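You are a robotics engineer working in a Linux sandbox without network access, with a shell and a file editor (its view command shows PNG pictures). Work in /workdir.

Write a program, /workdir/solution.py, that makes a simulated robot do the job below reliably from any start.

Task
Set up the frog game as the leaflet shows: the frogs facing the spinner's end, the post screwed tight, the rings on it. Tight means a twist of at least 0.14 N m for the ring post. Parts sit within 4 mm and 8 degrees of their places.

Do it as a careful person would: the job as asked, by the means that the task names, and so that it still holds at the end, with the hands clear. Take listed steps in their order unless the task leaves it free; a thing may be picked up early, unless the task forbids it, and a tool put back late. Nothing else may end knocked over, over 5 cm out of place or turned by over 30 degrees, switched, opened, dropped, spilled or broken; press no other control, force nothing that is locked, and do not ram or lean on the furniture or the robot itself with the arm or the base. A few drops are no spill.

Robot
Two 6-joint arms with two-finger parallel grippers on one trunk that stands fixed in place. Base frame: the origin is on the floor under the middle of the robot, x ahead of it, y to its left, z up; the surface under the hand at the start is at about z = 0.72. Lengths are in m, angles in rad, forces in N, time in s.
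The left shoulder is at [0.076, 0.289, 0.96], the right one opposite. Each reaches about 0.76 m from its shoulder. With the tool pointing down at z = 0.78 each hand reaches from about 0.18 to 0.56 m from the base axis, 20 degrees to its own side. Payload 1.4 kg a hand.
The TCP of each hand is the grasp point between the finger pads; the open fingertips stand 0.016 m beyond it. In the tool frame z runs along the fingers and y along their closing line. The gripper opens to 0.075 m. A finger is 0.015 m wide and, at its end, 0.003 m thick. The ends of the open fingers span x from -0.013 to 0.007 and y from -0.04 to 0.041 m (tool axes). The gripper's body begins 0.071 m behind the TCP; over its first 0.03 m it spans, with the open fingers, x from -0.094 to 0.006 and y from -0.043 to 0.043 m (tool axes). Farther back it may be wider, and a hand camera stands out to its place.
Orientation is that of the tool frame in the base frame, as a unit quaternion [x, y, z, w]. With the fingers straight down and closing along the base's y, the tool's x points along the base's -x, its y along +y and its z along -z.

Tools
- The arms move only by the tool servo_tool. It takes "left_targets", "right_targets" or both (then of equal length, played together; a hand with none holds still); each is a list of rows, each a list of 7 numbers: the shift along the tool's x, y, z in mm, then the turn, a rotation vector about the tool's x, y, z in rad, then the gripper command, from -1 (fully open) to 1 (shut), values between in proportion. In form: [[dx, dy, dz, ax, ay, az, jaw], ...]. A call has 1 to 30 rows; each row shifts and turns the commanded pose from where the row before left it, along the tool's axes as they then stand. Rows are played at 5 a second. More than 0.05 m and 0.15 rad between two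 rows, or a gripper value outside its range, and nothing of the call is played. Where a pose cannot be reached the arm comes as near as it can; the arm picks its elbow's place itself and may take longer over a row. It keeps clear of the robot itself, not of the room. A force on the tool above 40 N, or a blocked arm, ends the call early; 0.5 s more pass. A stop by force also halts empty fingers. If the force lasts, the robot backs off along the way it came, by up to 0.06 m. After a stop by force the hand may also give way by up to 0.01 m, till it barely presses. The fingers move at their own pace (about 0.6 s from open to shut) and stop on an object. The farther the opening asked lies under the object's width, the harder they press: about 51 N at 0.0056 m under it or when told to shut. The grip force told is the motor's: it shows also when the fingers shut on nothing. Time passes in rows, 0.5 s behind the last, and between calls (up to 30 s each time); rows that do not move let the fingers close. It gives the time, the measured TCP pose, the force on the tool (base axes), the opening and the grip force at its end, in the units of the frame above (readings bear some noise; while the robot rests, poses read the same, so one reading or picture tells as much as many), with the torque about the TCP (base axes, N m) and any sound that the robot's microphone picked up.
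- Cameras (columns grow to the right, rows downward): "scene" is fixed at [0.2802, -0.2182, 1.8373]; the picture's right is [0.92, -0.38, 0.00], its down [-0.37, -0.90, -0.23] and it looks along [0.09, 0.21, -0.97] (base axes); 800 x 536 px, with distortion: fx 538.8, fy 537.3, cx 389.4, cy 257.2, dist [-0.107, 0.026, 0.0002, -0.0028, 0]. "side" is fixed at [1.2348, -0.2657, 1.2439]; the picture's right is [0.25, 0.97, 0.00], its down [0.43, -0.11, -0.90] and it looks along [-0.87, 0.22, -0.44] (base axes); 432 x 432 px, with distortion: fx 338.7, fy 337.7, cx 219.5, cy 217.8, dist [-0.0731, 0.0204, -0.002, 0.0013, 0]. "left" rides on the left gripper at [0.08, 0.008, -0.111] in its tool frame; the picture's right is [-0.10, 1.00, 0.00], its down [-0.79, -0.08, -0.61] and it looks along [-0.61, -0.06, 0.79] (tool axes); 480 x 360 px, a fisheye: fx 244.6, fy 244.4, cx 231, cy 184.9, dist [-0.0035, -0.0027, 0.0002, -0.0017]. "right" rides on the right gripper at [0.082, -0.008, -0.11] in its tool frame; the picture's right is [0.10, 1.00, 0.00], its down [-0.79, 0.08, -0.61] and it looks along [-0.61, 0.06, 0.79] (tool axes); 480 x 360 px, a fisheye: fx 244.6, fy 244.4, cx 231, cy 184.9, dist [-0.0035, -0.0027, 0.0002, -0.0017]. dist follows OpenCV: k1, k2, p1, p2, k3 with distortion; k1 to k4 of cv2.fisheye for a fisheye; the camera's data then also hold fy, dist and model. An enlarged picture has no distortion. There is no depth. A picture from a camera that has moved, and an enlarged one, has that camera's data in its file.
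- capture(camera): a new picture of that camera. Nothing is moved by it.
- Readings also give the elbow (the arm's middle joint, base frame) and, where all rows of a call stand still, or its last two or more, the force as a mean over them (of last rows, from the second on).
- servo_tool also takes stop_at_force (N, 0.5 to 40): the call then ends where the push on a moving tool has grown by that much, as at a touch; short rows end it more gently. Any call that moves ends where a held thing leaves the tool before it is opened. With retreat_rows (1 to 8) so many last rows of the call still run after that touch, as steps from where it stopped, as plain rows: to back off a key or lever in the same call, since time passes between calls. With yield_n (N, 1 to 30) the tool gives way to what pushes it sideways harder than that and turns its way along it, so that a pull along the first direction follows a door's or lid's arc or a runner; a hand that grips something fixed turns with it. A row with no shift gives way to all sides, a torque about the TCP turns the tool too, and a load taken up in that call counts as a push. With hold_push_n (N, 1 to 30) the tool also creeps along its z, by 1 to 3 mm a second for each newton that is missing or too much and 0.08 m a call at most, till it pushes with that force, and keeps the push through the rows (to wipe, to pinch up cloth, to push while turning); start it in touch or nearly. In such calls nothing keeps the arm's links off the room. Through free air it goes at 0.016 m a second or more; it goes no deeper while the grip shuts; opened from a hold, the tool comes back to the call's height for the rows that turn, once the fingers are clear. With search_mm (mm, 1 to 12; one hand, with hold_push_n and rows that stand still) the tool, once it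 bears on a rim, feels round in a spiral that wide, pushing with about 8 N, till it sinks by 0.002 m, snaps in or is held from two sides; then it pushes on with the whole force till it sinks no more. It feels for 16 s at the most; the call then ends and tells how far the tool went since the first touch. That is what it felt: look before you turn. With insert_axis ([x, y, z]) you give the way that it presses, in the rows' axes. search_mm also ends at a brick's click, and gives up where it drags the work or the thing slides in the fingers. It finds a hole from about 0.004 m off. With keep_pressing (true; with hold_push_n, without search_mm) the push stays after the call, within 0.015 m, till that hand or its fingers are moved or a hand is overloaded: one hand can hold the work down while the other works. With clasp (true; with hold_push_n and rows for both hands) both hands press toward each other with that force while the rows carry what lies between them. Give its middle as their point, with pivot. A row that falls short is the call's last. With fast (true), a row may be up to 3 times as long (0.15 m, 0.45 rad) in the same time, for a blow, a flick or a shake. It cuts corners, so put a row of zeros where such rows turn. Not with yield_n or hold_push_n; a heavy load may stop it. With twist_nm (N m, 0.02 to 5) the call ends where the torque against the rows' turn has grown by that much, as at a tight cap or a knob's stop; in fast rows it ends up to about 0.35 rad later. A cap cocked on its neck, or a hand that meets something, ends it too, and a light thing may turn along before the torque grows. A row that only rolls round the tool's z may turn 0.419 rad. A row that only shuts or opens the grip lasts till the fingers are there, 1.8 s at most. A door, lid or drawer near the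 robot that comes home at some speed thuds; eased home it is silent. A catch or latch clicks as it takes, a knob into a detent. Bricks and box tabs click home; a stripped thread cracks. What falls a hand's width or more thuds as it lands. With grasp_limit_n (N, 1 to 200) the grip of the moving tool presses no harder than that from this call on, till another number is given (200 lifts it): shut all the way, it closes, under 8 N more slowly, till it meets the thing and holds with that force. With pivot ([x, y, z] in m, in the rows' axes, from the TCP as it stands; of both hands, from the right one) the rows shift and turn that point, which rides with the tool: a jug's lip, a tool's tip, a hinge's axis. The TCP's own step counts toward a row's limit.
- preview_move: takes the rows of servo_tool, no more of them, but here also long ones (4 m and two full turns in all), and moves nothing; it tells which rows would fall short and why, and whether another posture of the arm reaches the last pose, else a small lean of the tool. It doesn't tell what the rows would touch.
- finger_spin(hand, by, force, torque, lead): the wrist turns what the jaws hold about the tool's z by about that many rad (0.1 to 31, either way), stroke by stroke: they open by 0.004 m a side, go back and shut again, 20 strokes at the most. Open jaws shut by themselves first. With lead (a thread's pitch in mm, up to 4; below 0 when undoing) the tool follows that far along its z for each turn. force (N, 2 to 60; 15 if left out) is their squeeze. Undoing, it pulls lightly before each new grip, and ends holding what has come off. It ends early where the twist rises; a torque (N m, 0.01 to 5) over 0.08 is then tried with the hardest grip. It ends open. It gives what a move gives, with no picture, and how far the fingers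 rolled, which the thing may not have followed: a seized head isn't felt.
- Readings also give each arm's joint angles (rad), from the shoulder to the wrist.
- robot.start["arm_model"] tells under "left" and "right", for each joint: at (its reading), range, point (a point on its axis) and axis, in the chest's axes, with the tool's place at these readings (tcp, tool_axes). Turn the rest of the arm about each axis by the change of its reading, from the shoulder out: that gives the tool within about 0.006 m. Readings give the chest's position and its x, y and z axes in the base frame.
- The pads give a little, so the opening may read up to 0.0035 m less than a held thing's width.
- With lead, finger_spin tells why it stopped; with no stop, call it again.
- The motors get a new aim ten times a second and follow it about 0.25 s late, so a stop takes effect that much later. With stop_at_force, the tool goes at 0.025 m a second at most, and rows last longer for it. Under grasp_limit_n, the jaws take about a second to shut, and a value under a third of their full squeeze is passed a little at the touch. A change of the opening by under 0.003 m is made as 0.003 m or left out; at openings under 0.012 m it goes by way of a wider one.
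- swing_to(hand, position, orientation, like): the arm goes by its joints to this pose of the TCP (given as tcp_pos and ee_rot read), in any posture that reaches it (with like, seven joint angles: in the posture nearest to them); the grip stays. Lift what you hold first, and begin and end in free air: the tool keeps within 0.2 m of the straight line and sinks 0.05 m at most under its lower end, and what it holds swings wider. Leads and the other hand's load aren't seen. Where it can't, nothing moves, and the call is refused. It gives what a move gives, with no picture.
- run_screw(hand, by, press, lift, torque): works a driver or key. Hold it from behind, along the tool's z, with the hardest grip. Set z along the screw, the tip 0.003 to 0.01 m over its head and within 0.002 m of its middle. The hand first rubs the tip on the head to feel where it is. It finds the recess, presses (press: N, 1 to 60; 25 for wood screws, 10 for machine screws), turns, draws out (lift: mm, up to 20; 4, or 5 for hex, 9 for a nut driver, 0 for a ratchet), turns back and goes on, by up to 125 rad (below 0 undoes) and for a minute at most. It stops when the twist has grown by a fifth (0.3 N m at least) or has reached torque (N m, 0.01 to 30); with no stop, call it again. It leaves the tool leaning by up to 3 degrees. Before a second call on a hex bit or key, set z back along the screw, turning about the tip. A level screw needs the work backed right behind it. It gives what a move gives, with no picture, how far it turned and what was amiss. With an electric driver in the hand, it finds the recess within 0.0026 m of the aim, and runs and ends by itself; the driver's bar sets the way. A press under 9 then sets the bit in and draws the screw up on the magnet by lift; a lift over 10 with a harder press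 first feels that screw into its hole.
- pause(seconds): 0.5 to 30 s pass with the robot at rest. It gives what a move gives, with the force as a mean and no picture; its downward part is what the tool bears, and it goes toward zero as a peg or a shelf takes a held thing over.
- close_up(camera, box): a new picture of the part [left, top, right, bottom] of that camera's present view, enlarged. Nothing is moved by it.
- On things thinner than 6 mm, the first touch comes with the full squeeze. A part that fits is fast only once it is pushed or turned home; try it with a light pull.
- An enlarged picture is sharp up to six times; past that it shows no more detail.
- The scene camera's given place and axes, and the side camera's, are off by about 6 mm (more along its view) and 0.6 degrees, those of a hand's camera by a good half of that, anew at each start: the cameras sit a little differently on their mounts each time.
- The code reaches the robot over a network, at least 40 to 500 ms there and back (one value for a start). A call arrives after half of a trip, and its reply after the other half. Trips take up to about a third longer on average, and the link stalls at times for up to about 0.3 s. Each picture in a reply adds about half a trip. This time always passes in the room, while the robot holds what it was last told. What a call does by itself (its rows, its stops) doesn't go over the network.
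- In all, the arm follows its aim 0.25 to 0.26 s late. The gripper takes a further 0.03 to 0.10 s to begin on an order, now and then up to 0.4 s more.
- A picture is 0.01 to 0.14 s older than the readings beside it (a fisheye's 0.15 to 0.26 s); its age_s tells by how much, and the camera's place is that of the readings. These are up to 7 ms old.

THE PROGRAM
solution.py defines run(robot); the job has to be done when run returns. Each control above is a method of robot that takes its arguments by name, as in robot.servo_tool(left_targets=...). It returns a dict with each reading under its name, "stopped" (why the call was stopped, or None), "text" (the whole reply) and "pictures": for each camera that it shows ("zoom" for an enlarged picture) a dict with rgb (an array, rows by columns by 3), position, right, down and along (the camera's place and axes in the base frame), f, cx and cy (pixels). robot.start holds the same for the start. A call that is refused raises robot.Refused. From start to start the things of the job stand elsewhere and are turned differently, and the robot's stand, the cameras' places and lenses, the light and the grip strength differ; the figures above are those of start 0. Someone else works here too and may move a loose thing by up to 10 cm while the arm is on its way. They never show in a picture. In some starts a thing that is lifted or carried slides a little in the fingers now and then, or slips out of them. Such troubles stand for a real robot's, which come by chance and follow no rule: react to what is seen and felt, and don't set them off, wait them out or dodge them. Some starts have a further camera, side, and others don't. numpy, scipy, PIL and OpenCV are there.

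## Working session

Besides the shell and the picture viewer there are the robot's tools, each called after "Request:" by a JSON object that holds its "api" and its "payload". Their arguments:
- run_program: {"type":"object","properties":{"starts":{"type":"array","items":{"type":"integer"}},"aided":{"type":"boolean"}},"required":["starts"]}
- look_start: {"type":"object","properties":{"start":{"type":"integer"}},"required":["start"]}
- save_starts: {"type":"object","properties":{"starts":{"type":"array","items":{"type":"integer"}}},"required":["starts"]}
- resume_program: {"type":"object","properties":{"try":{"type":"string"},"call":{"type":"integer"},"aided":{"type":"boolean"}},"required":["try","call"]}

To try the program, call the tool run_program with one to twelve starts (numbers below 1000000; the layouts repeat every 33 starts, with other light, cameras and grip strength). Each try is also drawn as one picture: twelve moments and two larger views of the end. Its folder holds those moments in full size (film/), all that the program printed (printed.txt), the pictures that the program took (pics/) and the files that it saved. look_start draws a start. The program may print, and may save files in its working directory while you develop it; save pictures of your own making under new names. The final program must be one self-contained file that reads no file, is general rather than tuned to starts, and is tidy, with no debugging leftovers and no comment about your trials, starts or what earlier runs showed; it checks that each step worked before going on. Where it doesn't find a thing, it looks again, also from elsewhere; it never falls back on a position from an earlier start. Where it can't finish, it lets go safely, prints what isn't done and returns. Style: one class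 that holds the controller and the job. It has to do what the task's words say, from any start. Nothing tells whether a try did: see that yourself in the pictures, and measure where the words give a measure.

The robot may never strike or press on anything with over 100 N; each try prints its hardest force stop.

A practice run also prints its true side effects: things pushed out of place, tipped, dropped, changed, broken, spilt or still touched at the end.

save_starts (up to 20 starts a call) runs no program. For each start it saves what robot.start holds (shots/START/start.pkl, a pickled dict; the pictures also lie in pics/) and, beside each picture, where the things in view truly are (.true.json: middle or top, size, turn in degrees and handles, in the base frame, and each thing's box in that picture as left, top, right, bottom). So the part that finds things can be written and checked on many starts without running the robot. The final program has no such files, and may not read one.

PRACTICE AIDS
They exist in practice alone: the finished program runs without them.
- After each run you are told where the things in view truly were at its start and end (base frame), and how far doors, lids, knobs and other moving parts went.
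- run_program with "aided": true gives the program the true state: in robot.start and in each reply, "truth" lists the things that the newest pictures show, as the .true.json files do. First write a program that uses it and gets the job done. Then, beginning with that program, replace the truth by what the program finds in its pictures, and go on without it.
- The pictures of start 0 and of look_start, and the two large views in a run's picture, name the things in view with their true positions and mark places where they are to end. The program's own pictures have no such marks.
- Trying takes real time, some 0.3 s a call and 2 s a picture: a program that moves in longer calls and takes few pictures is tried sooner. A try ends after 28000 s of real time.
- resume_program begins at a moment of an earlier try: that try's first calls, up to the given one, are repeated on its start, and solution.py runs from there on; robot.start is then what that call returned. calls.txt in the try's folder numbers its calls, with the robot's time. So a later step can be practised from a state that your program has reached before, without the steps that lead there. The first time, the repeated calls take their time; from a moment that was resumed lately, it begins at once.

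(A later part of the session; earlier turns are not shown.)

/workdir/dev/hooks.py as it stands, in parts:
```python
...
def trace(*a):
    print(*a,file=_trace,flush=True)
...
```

```bash
cd /workdir && cat > w/tr.sh <<'E'
#!/bin/bash
# short trace
grep -v -E "\] (over|landed|corner|level|edge|at grip|cal |mount|search|stroke)" runs/$1*/trace.txt | cut -c1-${2:-150}
E
chmod +x w/tr.sh; cat runs/038*/printed.txt; w/tr.sh 038
```

```text
FAILED the tray is not seen where it was
[8 9s] spot large frog sup=0.82 n=393 sh=1.00 at=[ 291.31 -306.48  720.  ]
[8 9s] spot small frog sup=0.85 n=283 sh=1.00 at=[ 272.48 -382.65  720.  ]
[8 9s] spot small frog sup=0.81 n=302 sh=1.00 at=[ 337.07 -138.38  720.  ]
[8 9s] spot ring sup=0.84 n=150 sh=1.00 at=[ 432.   -207.39  720.  ]
[8 9s] spot ring sup=0.89 n=150 sh=1.00 at=[ 372.64 -279.66  720.  ]
[8 9s] spot spinner sup=0.85 n=183 sh=1.00 at=[ 386.48 -343.55  729.9 ]
[9 9s] spot ring sup=0.85 n=151 sh=1.00 at=[ 479.44 -388.71  720.  ]
[9 9s] spot post sup=0.88 n=210 sh=1.00 at=[ 595.56 -387.35  733.6 ]
[26 51s] misfits m=[2.15 1.37 1.48 0.77 0.72] off=[-12.96  16.94   0.76   4.45  17.23 -31.86] base=[  5.52  15.31  -1.44   3.09 -17.23   0.  ]
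[38 84s] misfits m=[0.8  0.94 1.37 0.88 1.18] off=[ -8.5    7.35  -1.08 -35.13 -27.13 -44.13] base=[-23.73  11.75   2.44  -3.29  -4.95   0.  ]
[40 89s] spot ring sup=0.86 n=149 sh=1.00 at=[ 648.21 -324.2   720.  ]
== checkpoint 0 call 40 cpu 23
[40 89s] plan divider hand=right cost=1.93 rest=False tilt=34.0
[42 92s] locate divider sup=0.90 n=251 sh=0.92 off=[ 1.18 -7.11 -0.51 -0.3   0.08 -0.3 ]
[44 96s] locate divider sup=0.94 n=191 sh=1.00 off=[ 0.52  1.02  0.8  -0.78  0.34 -0.05]
[47 101s] shut width=5.0 force=59.6 miss=[-1.65 -0.05  0.18 -0.03 -0.26  0.01]
[50 106s] held divider sup=0.86 n=89 sh=0.66 off=[ 0.16  0.07 -0.25 -0.2   0.02 -0.1 ] slid=False
[50 106s] locate tray sup=0.88 n=460 sh=0.49 off=[ 0.28  1.33  0.84  0.04 -0.22 -0.49]
[56 119s] upright  low=[ 2.06  3.28 15.75] high=[ 2.09  2.93 12.95] rot=[-0.21  0.88  0.11] sides=[-1 -1]
[57 121s] home     low=[2.97 1.54 0.01] high=[ 2.98  1.17 -2.49] rot=[-0.18  0.79  0.12] sides=[-1 -1]
[61 128s] locate tray sup=0.91 n=274 sh=0.31 off=[-0.61 -2.9  -0.97 -0.09 -0.29  0.66]
[61 128s] inspect sup=0.98 n=210 sh=0.83 off=[-0.61 -0.11 -0.31 -0.01 -0.18 -0.23]
[61 128s]   other sup=0.86 n=200 sh=0.79 off=[-0.15 -9.98 16.97  2.16 -2.14 -1.43] z=20.52 astray=False
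== checkpoint 1 call 61 cpu 26
[61 128s] plan divider hand=right cost=1.82 rest=False tilt=34.0
[63 132s] locate divider sup=0.99 n=237 sh=0.93 off=[ 1.15 -6.36 -0.28  0.03  0.19 -0.39]
[65 136s] locate divider sup=0.86 n=198 sh=0.97 off=[ 0.85  0.56  0.18 -0.6   0.29 -0.11]
[68 141s] shut width=5.0 force=59.2 miss=[-0.15 -0.31 -0.32 -0.23  0.07  0.16]
[71 146s] held divider sup=0.91 n=87 sh=0.65 off=[-0.23  0.18  0.48  0.04 -0.09 -0.08] slid=False
[71 146s] locate tray sup=0.84 n=455 sh=0.50 off=[ 1.1  -0.35  0.28 -0.1  -0.34  0.15]
[81 163s] upright  low=[ 3.36  1.22 19.07] high=[ 3.37  0.51 17.07] rot=[-0.08  0.63  0.23] sides=[-1 -1]
[82 165s] home     low=[2.37 0.67 0.27] high=[ 2.38  0.28 -1.25] rot=[-0.22  0.48  0.12] sides=[-1 -1]
[86 172s] locate tray sup=0.84 n=233 sh=0.24 off=[-1.7  -1.19 -0.29  0.16 -0.09  0.3 ]
[86 172s] inspect sup=0.99 n=229 sh=0.90 off=[-0.76 -0.88  0.42 -0.41 -0.12 -0.18]
[86 172s]   other sup=0.99 n=229 sh=0.90 off=[-0.75 -1.26  0.79 -0.5   0.   -0.07] z=0.57 astray=False
== checkpoint 2 call 86 cpu 28
[86 172s] plan leg hand=left cost=1.49 rest=False tilt=6.0
[89 181s] locate leg sup=0.95 n=172 sh=0.91 off=[-0.55 -2.24 -1.48 -0.34 -0.26 -0.32]
[96 191s] shut width=16.9 force=60.3 miss=[ 2.27  2.98  1.39 -0.64  0.57 -0.14]
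[99 197s] held leg sup=0.89 n=159 sh=0.82 off=[-0.36  0.31  0.51  0.17  0.16  0.14] slid=False
[99 197s] locate tray sup=0.93 n=184 sh=0.22 off=[-2.69 -0.55 -0.29 -0.07  0.03  0.53]
[101 199s] held leg sup=0.89 n=155 sh=0.80 off=[-0.48  0.35  0.37  0.17  0.23  0.16] slid=False
[101 199s] locate tray sup=0.92 n=198 sh=0.23 off=[ 0.02 -0.47 -0.33 -0.23  0.12  0.01]
[108 212s] upright  low=[ 1.75  3.29 15.16] high=[ 1.75  3.31 14.92] rot=[-0.77  0.75 -0.04] sides=[-1 -1]
[109 214s] home     low=[ 1.3   0.77 -2.27] high=[ 1.3   0.64 -2.37] rot=[-0.18  0.32  0.41] sides=[-1 -1]
[112 218s] locate tray sup=0.99 n=85 sh=0.10 off=[ 1.1  -1.02 -0.16 -0.06 -0.05 -0.09]
[112 218s] inspect sup=0.88 n=152 sh=0.78 off=[-0.36 -0.49 -0.72 -0.44  0.01  0.01]
[112 218s]   other sup=0.89 n=153 sh=0.78 off=[ 0.42 -0.76  0.17 -0.63 -0.29  0.22] z=0.97 astray=False
== checkpoint 3 call 112 cpu 30
[112 218s] plan leg hand=right cost=2.42 rest=False tilt=42.0
[115 230s] locate leg sup=0.89 n=167 sh=0.89 off=[-4.04 -0.44  1.59  0.17 -0.27 -0.34]
[120 238s] shut width=17.1 force=59.7 miss=[ 0.06  0.29 -0.17  0.07  0.12  0.05]
[123 244s] held leg sup=0.89 n=132 sh=0.84 off=[ 0.18 -0.59  0.76 -0.35 -0.24 -0.01] slid=False
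[123 244s] locate tray sup=0.93 n=204 sh=0.23 off=[ 1.96  5.83 -1.45 -0.36 -0.1  -0.58]
[125 246s] held leg sup=0.87 n=134 sh=0.85 off=[ 0.21 -0.79  0.68 -0.44 -0.22  0.01] slid=False
[125 246s] locate tray sup=0.94 n=186 sh=0.21 off=[ 1.19  0.71 -1.43 -0.39 -0.04 -0.17]
[131 258s] upright  low=[ 1.33 -0.57 28.96] high=[ 1.33 -0.61 28.85] rot=[ 0.78 -0.34 -0.11] sides=[ 1 -1]
[135 263s] held leg sup=0.91 n=133 sh=0.84 off=[ 0.17 -0.93  0.83 -0.34 -0.17 -0.01] slid=False
[135 263s] locate tray sup=0.89 n=201 sh=0.22 off=[ 0.24 -2.76 -2.57 -0.42 -0.3   0.08]
[141 275s] upright  low=[ 0.04 -3.67 16.21] high=[ 0.04 -3.67 16.14] rot=[-0.9  -0.24 -0.  ] sides=[1 1]
[142 277s] home     low=[-0.09 -3.92  1.96] high=[-0.09 -3.89  1.91] rot=[-0.62 -0.18 -0.09] sides=[1 1]
[145 280s] locate tray sup=0.89 n=127 sh=0.14 off=[-0.27 -1.83 -0.08 -0.15 -0.22  0.23]
[145 280s] inspect sup=0.92 n=143 sh=0.76 off=[ 0.18  0.91 -0.47 -0.62 -0.28 -0.1 ]
[145 280s]   other sup=0.75 n=85 sh=0.52 off=[ 0.14  0.15 22.83 -2.72 -0.43 -0.09] z=23.65 astray=False
== checkpoint 4 call 145 cpu 32
[145 280s] plan leg hand=left cost=1.45 rest=False tilt=18.0
[148 289s] locate leg sup=0.96 n=162 sh=0.84 off=[-2.87 -3.23 -1.91 -0.44 -0.73  0.74]
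[154 298s] shut width=16.9 force=60.0 miss=[-0.83 -0.02  0.66 -0.03 -0.23 -0.47]
[157 308s] held leg sup=0.81 n=149 sh=0.79 off=[ 0.87  0.43 -0.06  0.66  0.24 -0.09] slid=False
[157 308s] locate tray sup=0.97 n=326 sh=0.38 off=[ 0.68 -4.3  -1.07 -0.02 -0.08  0.47]
[165 322s] upright  low=[ 0.88  0.83 18.07] high=[ 0.88  0.87 18.01] rot=[-0.35  0.21 -0.11] sides=[-1 -1]
[166 324s] home     low=[ 0.37  0.35 -2.31] high=[ 0.37  0.38 -2.3 ] rot=[-0.03 -0.05 -0.08] sides=[-1 -1]
[169 327s] locate tray sup=0.97 n=179 sh=0.21 off=[-0.3   0.18 -0.51  0.06 -0.12  0.23]
[169 327s] inspect sup=0.93 n=147 sh=0.76 off=[ 0.13 -0.14 -0.44  0.25 -0.28 -0.29]
[169 327s]   other sup=0.93 n=146 sh=0.76 off=[-0.46  0.    0.27  0.32 -0.31 -0.3 ] z=0.72 astray=False
== checkpoint 5 call 169 cpu 34
[169 327s] plan leg hand=left cost=0.66 rest=False tilt=2.0
[171 332s] locate leg sup=0.94 n=165 sh=0.85 off=[-1.07 -1.05 -1.84 -0.21  0.13  0.4 ]
[175 338s] shut width=16.9 force=60.2 miss=[-0.94  0.46  0.3   0.31 -0.04  0.09]
[178 345s] held leg sup=0.86 n=173 sh=0.90 off=[-0.5   0.48 -0.06  0.55 -0.16 -0.08] slid=False
[178 345s] locate tray sup=0.87 n=484 sh=0.52 off=[-1.54 -0.53 -0.59 -0.   -0.3   0.1 ]
[186 359s] upright  low=[ 1.68  2.42 19.74] high=[ 1.68  2.38 19.75] rot=[-0.3  -0.04  0.14] sides=[-1 -1]
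[187 361s] home     low=[ 0.72  1.12 -1.9 ] high=[ 0.72  1.21 -1.88] rot=[-0.12 -0.05 -0.3 ] sides=[-1 -1]
[190 365s] locate tray sup=0.96 n=104 sh=0.11 off=[-1.99 -0.29  0.24 -0.04 -0.28  0.15]
[190 365s] inspect sup=0.93 n=150 sh=0.77 off=[-0.44 -0.35 -0.49 -0.04 -0.01 -0.12]
[190 365s]   other sup=0.75 n=114 sh=0.59 off=[-3.7  -0.21 21.49  0.    5.69  0.33] z=22.87 astray=False
== checkpoint 6 call 190 cpu 35
[190 365s] plan post hand=right cost=5.87 rest=True tilt=47.5
[193 377s] locate post sup=0.88 n=200 sh=1.00 off=[-0.1   8.4  -3.58  0.7  -0.13  0.26]
[200 387s] shut width=10.4 force=59.8 miss=[-2.4  -2.48  0.18  0.59 -0.49 -0.24]
[203 396s] held post sup=0.91 n=67 sh=0.41 off=[-0.42  0.07  1.74  0.39 -0.4  -0.07] slid=False
[207 404s] plan post hand=right cost=0.94 rest=False tilt=0.0
[209 407s] locate post sup=0.88 n=222 sh=1.00 off=[-3.03 -0.85 -1.94  0.37  0.75  0.1 ]
[214 415s] shut width=10.4 force=60.0 miss=[ 0.47  0.12 -1.39  0.04 -0.03 -0.17]
[217 424s] held post sup=0.78 n=181 sh=0.82 off=[0.52 0.62 0.55 0.4  0.01 0.12] slid=False
[217 424s] locate tray sup=0.92 n=331 sh=0.36 off=[-0.21 -0.55 -0.93  0.11 -0.07 -0.04]
[221 431s] home     off=[-0.63 -0.82  2.45 -0.12  0.16 -0.37]
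[261 539s] turn sup=0.85 n=200 sh=1.00 yaw=27.94
[264 552s] locate post sup=0.92 n=99 sh=1.00 off=[-1.39  2.76 -1.01 -0.49  0.2   0.24]
[270 561s] shut width=22.7 force=60.4 miss=[-0.63 -0.35 -0.04  0.1  -0.24  0.22]
[271 562s] tighten angle=0.02 M=0.36 w=22.7
== checkpoint 7 call 273 cpu 41
[273 566s] plan deck hand=left cost=0.98 rest=False tilt=18.0
[275 572s] locate deck sup=0.82 n=1057 sh=0.77 off=[-1.95 -0.24  0.31  0.26  0.08  0.04]
[278 578s] shut width=44.8 force=59.4 miss=[-0.45 -1.03  0.59 -0.22 -0.08 -0.01]
[281 584s] held deck sup=0.82 n=915 sh=0.68 off=[ 0.24  0.03 -0.33  0.14 -0.1  -0.02] slid=False
[281 584s] locate tray sup=0.80 n=319 sh=0.33 off=[ 0.58  4.05 -0.91  0.29  0.03  0.05]
[283 586s] held deck sup=0.82 n=914 sh=0.68 off=[ 0.19  0.02 -0.33  0.13 -0.08 -0.01] slid=False
[283 586s] locate tray sup=0.84 n=326 sh=0.35 off=[ 1.09 -0.18 -0.67  0.23  0.07 -0.16]
[287 594s] home     off=[-1.21 -0.51 -0.46 -0.02 -0.09  0.11]
[290 598s] locate tray sup=0.82 n=288 sh=0.31 off=[ 0.77 -0.47 -0.88  0.19  0.01 -0.17]
[290 598s] inspect sup=0.84 n=1038 sh=0.76 off=[-0.3  -0.6   0.02 -0.01  0.06  0.03]
[290 598s]   other sup=0.84 n=1039 sh=0.76 off=[-0.3  -0.65  0.06 -0.02  0.06  0.02] z=0.07 astray=False
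== checkpoint 8 call 290 cpu 46
[290 598s] plan large frog hand=right cost=6.68 rest=False tilt=26.0
[293 609s] locate large frog sup=0.89 n=329 sh=1.00 off=[ 0.89 -2.81  0.19 -0.07 -0.37 -0.16]
[293 609s] plan large frog hand=right cost=5.0 rest=True tilt=2.0
[295 613s] locate large frog sup=0.93 n=345 sh=1.00 off=[-0.65 -2.41 -0.53 -0.61 -0.39  0.08]
[298 619s] shut width=43.5 force=60.3 miss=[ 0.13  0.81  0.32  0.05  0.28 -0.2 ]
[301 623s] held large frog sup=0.86 n=290 sh=0.92 off=[-0.19 -0.18  0.21  0.07 -0.02 -0.03] slid=False
[305 630s] plan large frog hand=right cost=1.95 rest=False tilt=34.0
[307 633s] locate large frog sup=0.89 n=355 sh=1.00 off=[ 0.86  2.36  0.62  0.31 -0.29 -0.19]
[312 642s] shut width=43.1 force=59.6 miss=[0.14 0.79 0.24 0.17 0.1  0.1 ]
[315 648s] held large frog sup=0.61 n=297 sh=0.89 off=[ 0.08  0.5  -0.97 -0.14 -0.09 -0.05] slid=False
[315 648s] locate deck sup=0.78 n=850 sh=0.63 off=[ 2.33  0.31  0.4  -0.01 -0.32 -0.67]
[317 652s] held large frog sup=0.72 n=299 sh=0.89 off=[-0.03  0.16 -0.73 -0.2   0.08 -0.16] slid=False
[317 652s] locate deck sup=0.79 n=856 sh=0.67 off=[-2.01 -1.54  0.67 -0.04 -0.3   0.19]
[319 655s] held large frog sup=0.69 n=296 sh=0.89 off=[-0.07  0.15 -0.83 -0.43  0.12 -0.07] slid=False
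[319 655s] locate deck sup=0.78 n=871 sh=0.68 off=[ 0.61  0.3   0.72 -0.07 -0.27 -0.  ]
[325 668s] upright  low=[2.   0.97 0.16] high=[ 2.    0.87 -0.31] rot=[-0.22 -0.62 -0.12] sides=[ 1 -1]
[326 669s] home     low=[ 1.32 -1.03 -0.54] high=[ 1.32 -1.28 -0.7 ] rot=[ 0.02 -0.21 -0.32] sides=[ 1 -1]
[329 673s] locate deck sup=0.93 n=426 sh=0.32 off=[ 1.83  0.12  0.27  0.05 -0.28  0.06]
[329 673s] inspect sup=0.87 n=317 sh=0.89 off=[-0.04  0.44 -0.49  0.24 -0.12 -0.02]
[329 673s]   other sup=0.87 n=317 sh=0.89 off=[-0.04  0.59 -0.56  0.38 -0.13 -0.01] z=0.13 astray=False
== checkpoint 9 call 329 cpu 53
[329 673s] plan small frog hand=right cost=5.26 rest=True tilt=18.0
[331 680s] locate small frog sup=0.95 n=230 sh=1.00 off=[ 2.73 -0.16 -1.74 -0.34  0.18 -0.43]
[334 685s] shut width=28.8 force=59.8 miss=[ 0.07  0.05  0.   -0.18  0.1  -0.03]
[337 690s] held small frog sup=0.90 n=207 sh=0.92 off=[ 0.22  0.82  0.24 -0.31  0.09  0.01] slid=False
[341 697s] plan small frog hand=left cost=2.12 rest=False tilt=26.0
[344 710s] locate small frog sup=0.92 n=245 sh=1.00 off=[-4.17  5.49 -1.12  0.72 -0.16  0.16]
[348 717s] shut width=28.8 force=60.6 miss=[-0.28  0.89  0.54  0.07  0.08 -0.14]
[351 724s] held small frog sup=0.77 n=209 sh=0.87 off=[ 0.24 -0.15 -0.57 -0.15  0.12  0.05] slid=False
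[351 724s] locate deck sup=0.81 n=695 sh=0.51 off=[ 0.51  0.17  0.33  0.48 -0.01  0.52]
[360 740s] upright  low=[ 2.3   1.33 -1.57] high=[ 2.3   1.22 -1.74] rot=[-0.21  0.32  0.21] sides=[-1 -1]
[361 741s] home     low=[ 2.1   0.22 -1.  ] high=[ 2.1   0.05 -1.13] rot=[-0.23  0.25  0.32] sides=[-1 -1]
[364 745s] locate deck sup=0.93 n=387 sh=0.28 off=[-1.52  0.34 -0.18  0.31  0.05  0.11]
[364 745s] inspect sup=0.89 n=215 sh=0.88 off=[-0.37  0.18 -0.87  0.29 -0.11 -0.63]
[364 745s]   other sup=0.90 n=208 sh=0.87 off=[-0.31  0.43 -0.93  0.63 -0.2  -0.72] z=0.18 astray=False
== checkpoint 10 call 364 cpu 58
[364 745s] plan small frog hand=right cost=3.65 rest=False tilt=26.0
[367 754s] locate small frog sup=0.94 n=245 sh=1.00 off=[-4.88  6.92  0.1   0.71  0.76  0.02]
[373 764s] shut width=32.9 force=59.8 miss=[-0.45  1.06 -0.64 -0.06 -0.07 -0.06]
[376 772s] held small frog sup=0.78 n=211 sh=0.88 off=[ 1.43  0.03  1.06 -0.13  0.26  0.12] slid=False
[376 772s] locate deck sup=0.87 n=752 sh=0.57 off=[-1.78 -1.7  -0.2   0.34  0.04 -0.29]
[378 776s] held small frog sup=0.82 n=212 sh=0.88 off=[ 0.95 -0.08  0.62 -0.11  0.27  0.05] slid=False
[378 776s] locate deck sup=0.84 n=733 sh=0.56 off=[ 0.   -0.54 -0.2   0.33  0.05  0.04]
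[385 790s] upright  low=[2.51 1.72 0.27] high=[ 2.51  1.82 -0.05] rot=[-0.4  -0.61  0.18] sides=[ 1 -1]
[386 791s] home     low=[2.42 1.22 0.15] high=[ 2.42  1.31 -0.17] rot=[-0.41 -0.6   0.16] sides=[ 1 -1]
[389 795s] locate deck sup=0.88 n=464 sh=0.34 off=[-0.11 -0.56  0.34  0.22  0.11  0.07]
[389 795s] inspect sup=0.91 n=214 sh=0.87 off=[ 0.31 -0.65 -0.39  0.17  0.37 -0.03]
[389 795s]   other sup=0.90 n=216 sh=0.88 off=[ 0.34 -0.64 -0.02  0.17  1.06 -0.04] z=0.55 astray=False
== checkpoint 11 call 389 cpu 64
[389 795s] plan spinner hand=right cost=1.88 rest=False tilt=20.0
[391 804s] locate spinner sup=0.90 n=162 sh=1.00 off=[-5.17 -8.94 -2.05 -0.4   0.13  0.08]
[398 814s] shut width=52.6 force=59.8 miss=[-0.11 -1.48 -1.72  0.29  0.31 -0.17]
[401 821s] held spinner sup=0.90 n=165 sh=0.91 off=[-0.14 -0.69  1.9   1.03 -1.32  0.97] slid=False
[401 821s] locate deck sup=0.82 n=933 sh=0.67 off=[ 4.34  0.99 -0.99 -0.17 -0.37 -0.25]
[407 832s] home     off=[-1.29  1.49  4.26  0.38  0.39  0.07]
[410 835s] locate deck sup=0.88 n=496 sh=0.36 off=[ 0.1  -0.34 -1.59 -0.05 -0.46  0.07]
[410 835s] inspect sup=0.90 n=159 sh=0.83 off=[-0.11  1.64 -0.63 75.56 -0.18  0.  ]
[410 835s]   other sup=0.90 n=158 sh=0.83 off=[-0.15  2.06 -0.99 76.08 -0.46 -0.03] z=0.45 astray=False
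== checkpoint 12 call 410 cpu 68
[410 835s] plan back board hand=right cost=3.62 rest=False tilt=66.0
[412 840s] locate back board sup=0.77 n=286 sh=0.94 off=[-0.26 -6.71  0.77 -0.56  0.44 -0.59]
[414 844s] locate back board sup=0.92 n=56 sh=0.53 off=[ 0.24  0.54 -0.27 -0.5   0.08  0.91]
[418 851s] shut width=5.2 force=59.7 miss=[-0.92 -0.37 -0.1   0.14 -0.24  0.16]
[421 858s] held back board sup=0.83 n=58 sh=0.63 off=[ 3.39  0.4  -2.4   0.37 -4.49 -0.5 ] slid=True
[421 858s] locate deck sup=0.82 n=193 sh=0.14 off=[-3.85  1.05  1.1   0.3   0.12  0.12]
[428 873s] upright  low=[ 1.36 -4.52 20.7 ] high=[ 1.36 -5.23 20.65] rot=[ 1.19 -0.02 -0.24] sides=[ 1 -1]
[432 879s] held back board sup=0.80 n=59 sh=0.66 off=[-0.5  -0.08 -0.49  0.06  0.02  0.21] slid=False
[432 879s] locate deck sup=0.78 n=224 sh=0.16 off=[-1.01 -1.1   0.87  0.35  0.28  0.  ]
[440 895s] upright  low=[-1.63  1.23  7.71] high=[-1.61  1.17 10.24] rot=[-0.18 -0.85  0.02] sides=[-1 -1]
[441 896s] home     low=[1.52 0.93 6.99] high=[ 1.55 -0.71  4.74] rot=[0.19 0.76 0.55] sides=[-1 -1]
[445 905s] locate deck sup=0.74 n=321 sh=0.23 off=[2.32 1.14 1.92 0.47 0.02 0.23]
[445 905s] inspect sup=0.36 n=169 sh=0.62 off=[-1.67 -0.26  2.5  -2.35  0.64  0.17]
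[445 905s]   other sup=0.96 n=175 sh=0.65 off=[-5.63 -0.95 11.13 -0.15  6.98 -0.03] z=18.12 astray=True
[447 909s] locate deck sup=0.79 n=300 sh=0.22 off=[ 2.04  0.88  0.86  0.27 -0.05  0.12]
[447 909s] inspect sup=0.31 n=186 sh=0.69 off=[-1.93  0.96  3.12 -1.83  1.47  0.94]
[447 909s]   other sup=0.86 n=197 sh=0.73 off=[-5.46 -1.54 10.78 -0.43  6.92 -0.27] z=15.75 astray=True
[447 909s] plan back board hand=right cost=4.31 rest=False tilt=72.87
[449 914s] locate back board sup=0.88 n=204 sh=0.73 off=[ 0.96  1.71 -1.36 -0.11 -0.03  0.23]
[451 919s] locate back board sup=0.48 n=78 sh=0.41 off=[-0.42 -0.84 -0.9   1.05 -0.31 -0.16]
[451 919s] TROUBLE the back board is not seen where it was 
[453 924s] locate back board sup=0.96 n=208 sh=0.74 off=[ 0.42  1.43 -2.76 -0.04 -0.3  -0.42]
[453 924s] plan back board hand=right cost=4.33 rest=False tilt=72.87
[455 926s] locate back board sup=0.90 n=204 sh=0.73 off=[ 0.4  -1.53 -1.38 -0.06 -0.04  0.23]
[457 932s] locate back board sup=0.66 n=62 sh=0.42 off=[-0.33 -0.68 -2.17  1.37  0.05  0.41]
[463 940s] shut width=5.0 force=60.0 miss=[-2.71 -0.17 -0.57 -0.07 -0.16  0.17]
[466 945s] held back board sup=0.83 n=58 sh=0.64 off=[ 3.73  0.5  -1.91  0.4  -4.92 -0.46] slid=True
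[466 945s] locate deck sup=0.88 n=190 sh=0.13 off=[0.41 0.53 0.77 0.36 0.15 0.1 ]
[468 948s] held back board sup=0.85 n=62 sh=0.65 off=[ 2.83  0.41 -1.17  0.15 -3.92 -0.25] slid=True
[468 948s] locate deck sup=0.78 n=203 sh=0.14 off=[-0.1  -0.04  1.3   0.25  0.13  0.04]
[478 967s] upright  low=[12.14 -4.15  5.97] high=[ 12.33 -10.14   0.5 ] rot=[-0.22 -1.84 -2.02] sides=[ 1 -1]
[479 969s] home     low=[ 9.94 -7.98  4.67] high=[ 10.05 -13.16   1.46] rot=[ 0.73 -1.09 -1.74] sides=[ 1 -1]
[483 977s] locate deck sup=0.76 n=318 sh=0.23 off=[ 2.93  0.97 -0.01  0.15  0.01  0.03]
[483 977s] inspect sup=0.23 n=156 sh=0.58 off=[ 3.17  3.85  1.04 -0.45  0.49  2.17]
[483 977s]   other sup=0.97 n=156 sh=0.58 off=[ 9.9  11.68  0.15 -0.19  0.12 -1.22] z=1.44 astray=False
[485 982s] locate deck sup=0.80 n=359 sh=0.26 off=[ 2.44  1.24 -0.96 -0.08 -0.18 -0.07]
[485 982s] inspect sup=0.19 n=185 sh=0.61 off=[-1.25  3.26  0.51 -0.92 -0.37  3.43]
[485 982s]   other sup=0.87 n=211 sh=0.69 off=[10.78 10.6   0.14 -0.7  -0.44 -1.56] z=0.53 astray=False
[487 989s] locate deck sup=0.81 n=352 sh=0.26 off=[ 3.92 -0.74 -0.14 -0.34 -0.15 -0.04]
[487 989s] inspect sup=0.65 n=168 sh=0.55 off=[ 6.59  5.57  2.46 -1.59  1.07  0.47]
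[487 989s]   other sup=0.84 n=146 sh=0.54 off=[ 9.76  7.54 -0.73 -3.43 -0.14 -0.98] z=5.15 astray=False
== checkpoint 13 call 487 cpu 88
[487 989s] plan side board hand=right cost=2.9 rest=False tilt=50.0
[489 994s] locate side board sup=0.87 n=185 sh=0.83 off=[-0.36 -8.08 -0.57 -0.23  0.42 -0.39]
[491 999s] locate side board sup=0.75 n=126 sh=0.97 off=[ 0.88  0.9   0.84 -0.99  0.48 -0.23]
[494 1004s] shut width=5.0 force=60.2 miss=[ 0.19 -0.01  0.03  0.08  0.17 -0.04]
[497 1011s] held side board sup=0.60 n=66 sh=0.55 off=[ 0.09  0.05  0.25 -0.22 -0.01 -0.02] slid=False
[497 1011s] locate deck sup=0.78 n=379 sh=0.29 off=[ 3.92  1.47  1.27 -0.1  -0.09 -0.54]
[507 1029s] upright  low=[4.16 2.31 0.73] high=[ 4.19  1.08 -2.06] rot=[-0.61  1.23  0.55] sides=[-1 -1]
[508 1031s] home     low=[2.75 1.74 0.44] high=[ 2.76  0.89 -1.22] rot=[-0.24  0.73  0.38] sides=[-1 -1]
[512 1041s] locate deck sup=0.85 n=173 sh=0.12 off=[-3.26 -1.62  0.39  0.01  0.14  0.84]
[512 1041s] inspect sup=0.96 n=133 sh=0.64 off=[-0.25 -0.55  0.04 -0.13  0.11 -0.13]
[512 1041s]   other sup=0.97 n=134 sh=0.64 off=[-0.35 -0.77 -0.03 -0.43  0.3  -0.06] z=0.3 astray=False
== checkpoint 14 call 512 cpu 93
[512 1041s] plan side board hand=right cost=1.55 rest=False tilt=26.0
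[514 1046s] locate side board sup=1.00 n=196 sh=0.94 off=[ 1.39 -3.89 -0.18 -0.56 -0.22 -0.27]
[516 1051s] locate side board sup=1.00 n=142 sh=1.00 off=[ 0.5  -2.96  0.45 -0.46  0.45  0.08]
[519 1056s] shut width=5.0 force=60.2 miss=[-1.07 -0.06 -0.18  0.04 -0.34 -0.1 ]
[522 1061s] held side board sup=0.79 n=70 sh=0.57 off=[-0.27 -0.01 -0.43 -0.43 -0.31 -0.09] slid=False
[522 1061s] locate deck sup=0.75 n=739 sh=0.51 off=[-0.79 -1.84 -1.41 -0.17 -0.4   0.61]
[529 1076s] upright  low=[2.38 2.17 3.27] high=[2.39 2.04 1.54] rot=[-0.34  0.76  0.06] sides=[-1 -1]
[530 1077s] home     low=[2.49 0.87 0.53] high=[ 2.49  1.01 -1.01] rot=[-0.1   0.68 -0.06] sides=[-1 -1]
[534 1084s] locate deck sup=0.79 n=490 sh=0.36 off=[-0.67 -2.23 -0.78 -0.06 -0.3   0.05]
[534 1084s] inspect sup=1.00 n=129 sh=0.62 off=[-0.35 -0.07  0.07 -0.05 -0.11 -0.34]
[534 1084s]   other sup=1.00 n=128 sh=0.62 off=[-0.36 -0.09  0.02 -0.1  -0.13 -0.39] z=0.08 astray=False
== checkpoint 15 call 534 cpu 98
[534 1084s] plan ring hand=right cost=1.46 rest=False tilt=8.0
[536 1092s] locate ring sup=0.95 n=147 sh=1.00 off=[-4.36 -4.16 -0.33 -0.24  0.4  10.95]
[536 1092s] plan ring hand=right cost=1.45 rest=False tilt=8.0
[538 1100s] locate ring sup=0.92 n=147 sh=1.00 off=[ 0.48 -1.08 -0.38 -0.18  0.04  3.43]
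[545 1111s] shut width=27.6 force=60.0 miss=[ 0.91  1.85 -0.86 -0.29 -0.01 -0.02]
[548 1116s] held ring sup=0.83 n=132 sh=0.89 off=[-0.2  -0.34 -0.64  0.31 -0.06  0.  ] slid=False
[548 1116s] locate tray sup=0.94 n=26 sh=0.03 off=[ 0.41 -0.75 -0.04  0.    0.02 -0.2 ]
[552 1124s] home     off=[ 0.33 -0.85 -2.38 -0.44 -0.11 -0.08]
[552 1124s] ring down=-16.0 left=16.0
[556 1129s] locate tray sup=1.00 n=24 sh=0.03 off=[-1.82 -1.53 -0.11  0.04  0.04  0.38]
[556 1129s] inspect sup=0.83 n=74 sh=0.50 off=[-0.79 -0.49 -0.18  0.05 -0.06  0.  ]
[556 1129s]   other sup=0.91 n=52 sh=0.35 off=[-1.49 -1.54 -2.99 -0.17  1.24  0.02] z=3.13 astray=False
== checkpoint 16 call 556 cpu 102
[556 1129s] plan ring hand=right cost=1.53 rest=False tilt=8.0
[558 1136s] locate ring sup=0.89 n=146 sh=1.00 off=[-2.43 -3.79 -0.59 -0.07 -0.11  4.66]
[565 1147s] shut width=27.7 force=60.2 miss=[ 0.55 -6.26 -1.18  1.11  0.09  0.09]
[568 1152s] held ring sup=0.87 n=132 sh=0.90 off=[ 0.08  0.07 -0.44  0.31 -0.11  0.  ] slid=False
[568 1152s] locate tray sup=0.91 n=27 sh=0.03 off=[-0.55  0.02 -0.03 -0.    0.03  0.1 ]
[572 1160s] home     off=[ 0.36 -2.22 -1.54 -0.26  0.36  0.04]
[572 1160s] ring down=-24.0 left=0.0
[576 1165s] locate tray sup=1.00 n=27 sh=0.03 off=[-1.67 -1.24 -0.08  0.03  0.05  0.22]
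[576 1165s] inspect sup=0.80 n=63 sh=0.43 off=[-0.57  0.53  0.13 -0.1  -0.    0.  ]
[576 1165s]   other sup=0.86 n=53 sh=0.36 off=[-1.28 -0.09 -2.29  1.21  2.14  0.02] z=3.06 astray=False
== checkpoint 17 call 576 cpu 107
[576 1165s] plan ring hand=right cost=1.66 rest=False tilt=8.0
[579 1178s] locate ring sup=0.96 n=148 sh=1.00 off=[ -2.09  -7.74  -0.21  -0.36   0.13 -19.72]
[579 1178s] plan ring hand=right cost=1.65 rest=False tilt=8.0
[581 1181s] locate ring sup=0.96 n=147 sh=1.00 off=[-0.2  -0.36 -0.11 -0.41  0.12  0.02]
[588 1191s] shut width=27.2 force=59.6 miss=[-0.26  1.03 -1.83 -0.22  0.3   0.08]
[592 1203s] held ring sup=0.88 n=130 sh=0.88 off=[ 0.12  0.09 -0.23  0.19 -0.01 -0.  ] slid=False
[592 1203s] locate tray sup=0.98 n=25 sh=0.03 off=[-1.23 -1.2   0.02  0.03 -0.01  0.43]
[592 1203s] TROUBLE the tray is not seen where it was 
[596 1217s] locate tray sup=0.82 n=466 sh=0.47 off=[0.39 3.68 0.17 0.17 0.03 0.49]
[599 1227s] held ring sup=0.86 n=130 sh=0.88 off=[ 0.28  0.32 -0.2  -0.09  0.22 -0.  ] slid=False
[599 1227s] locate tray sup=0.79 n=24 sh=0.03 off=[-0.35 -4.13 -0.01  0.01 -0.01 -0.65]
[599 1227s] TROUBLE the tray is not seen where it was 
[603 1240s] locate tray sup=0.72 n=419 sh=0.43 off=[-0.08 -1.26  0.03  0.09 -0.01 -0.23]
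[606 1250s] held ring sup=0.90 n=131 sh=0.89 off=[ 0.33  0.54  0.27 -0.02  0.21 -0.  ] slid=False
[606 1250s] locate tray sup=0.87 n=27 sh=0.03 off=[-1.53 -2.96  0.03 -0.02  0.02 -0.03]
[608 1253s] held ring sup=0.86 n=130 sh=0.88 off=[ 0.31  0.37 -0.14 -0.11  0.21 -0.  ] slid=False
[608 1253s] locate tray sup=0.93 n=24 sh=0.03 off=[-0.14 -1.08 -0.07  0.01  0.03  0.06]
[608 1253s] TROUBLE the tray is not seen where it was 
[612 1266s] locate tray sup=0.72 n=285 sh=0.29 off=[-1.26  1.98  0.24  0.01 -0.44  0.08]
[615 1276s] held ring sup=0.88 n=130 sh=0.88 off=[ 0.34  0.36 -0.02 -0.11  0.25 -0.  ] slid=False
[615 1276s] locate tray sup=0.90 n=25 sh=0.03 off=[ 1.41 -2.61 -0.02  0.    0.01  0.04]
[615 1276s] TROUBLE the tray is not seen where it was 
Traceback (most recent call last):
  File "solution.py", line 2060, in run
    g.complete(g.make_step(*STEPS[k]));checkpoint(g,k+1)
    ~~~~~~~~~~^^^^^^^^^^^^^^^^^^^^^^^^
  File "solution.py", line 1964, in complete
    if self.advance(step):
       ~~~~~~~~~~~~^^^^^^
  File "solution.py", line 1948, in advance
    return self.put(arm, step)
           ~~~~~~~~^^^^^^^^^^^
  File "solution.py", line 1924, in put
    if not (self.insert if name in ENTRIES else self.lower)(arm, step):
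           ~~~~~~~~~~~~~~~~~~~~~~~~~~~~~~~~~~~~~~~~~~~~~~~~^^^^^^^^^^^
  File "solution.py", line 1751, in lower
    goal = self.aim_at(arm, step, lambda place: shift(z=mouth + 0.004) @ place)
  File "solution.py", line 1675, in aim_at
    seen = self.insist(arm, view, step.base, 0.015)
  File "solution.py", line 1246, in insist
    raise RuntimeError(f'the {thing.kind.name} is not seen where it was')
RuntimeError: the tray is not seen where it was

[619 1289s] end 
```

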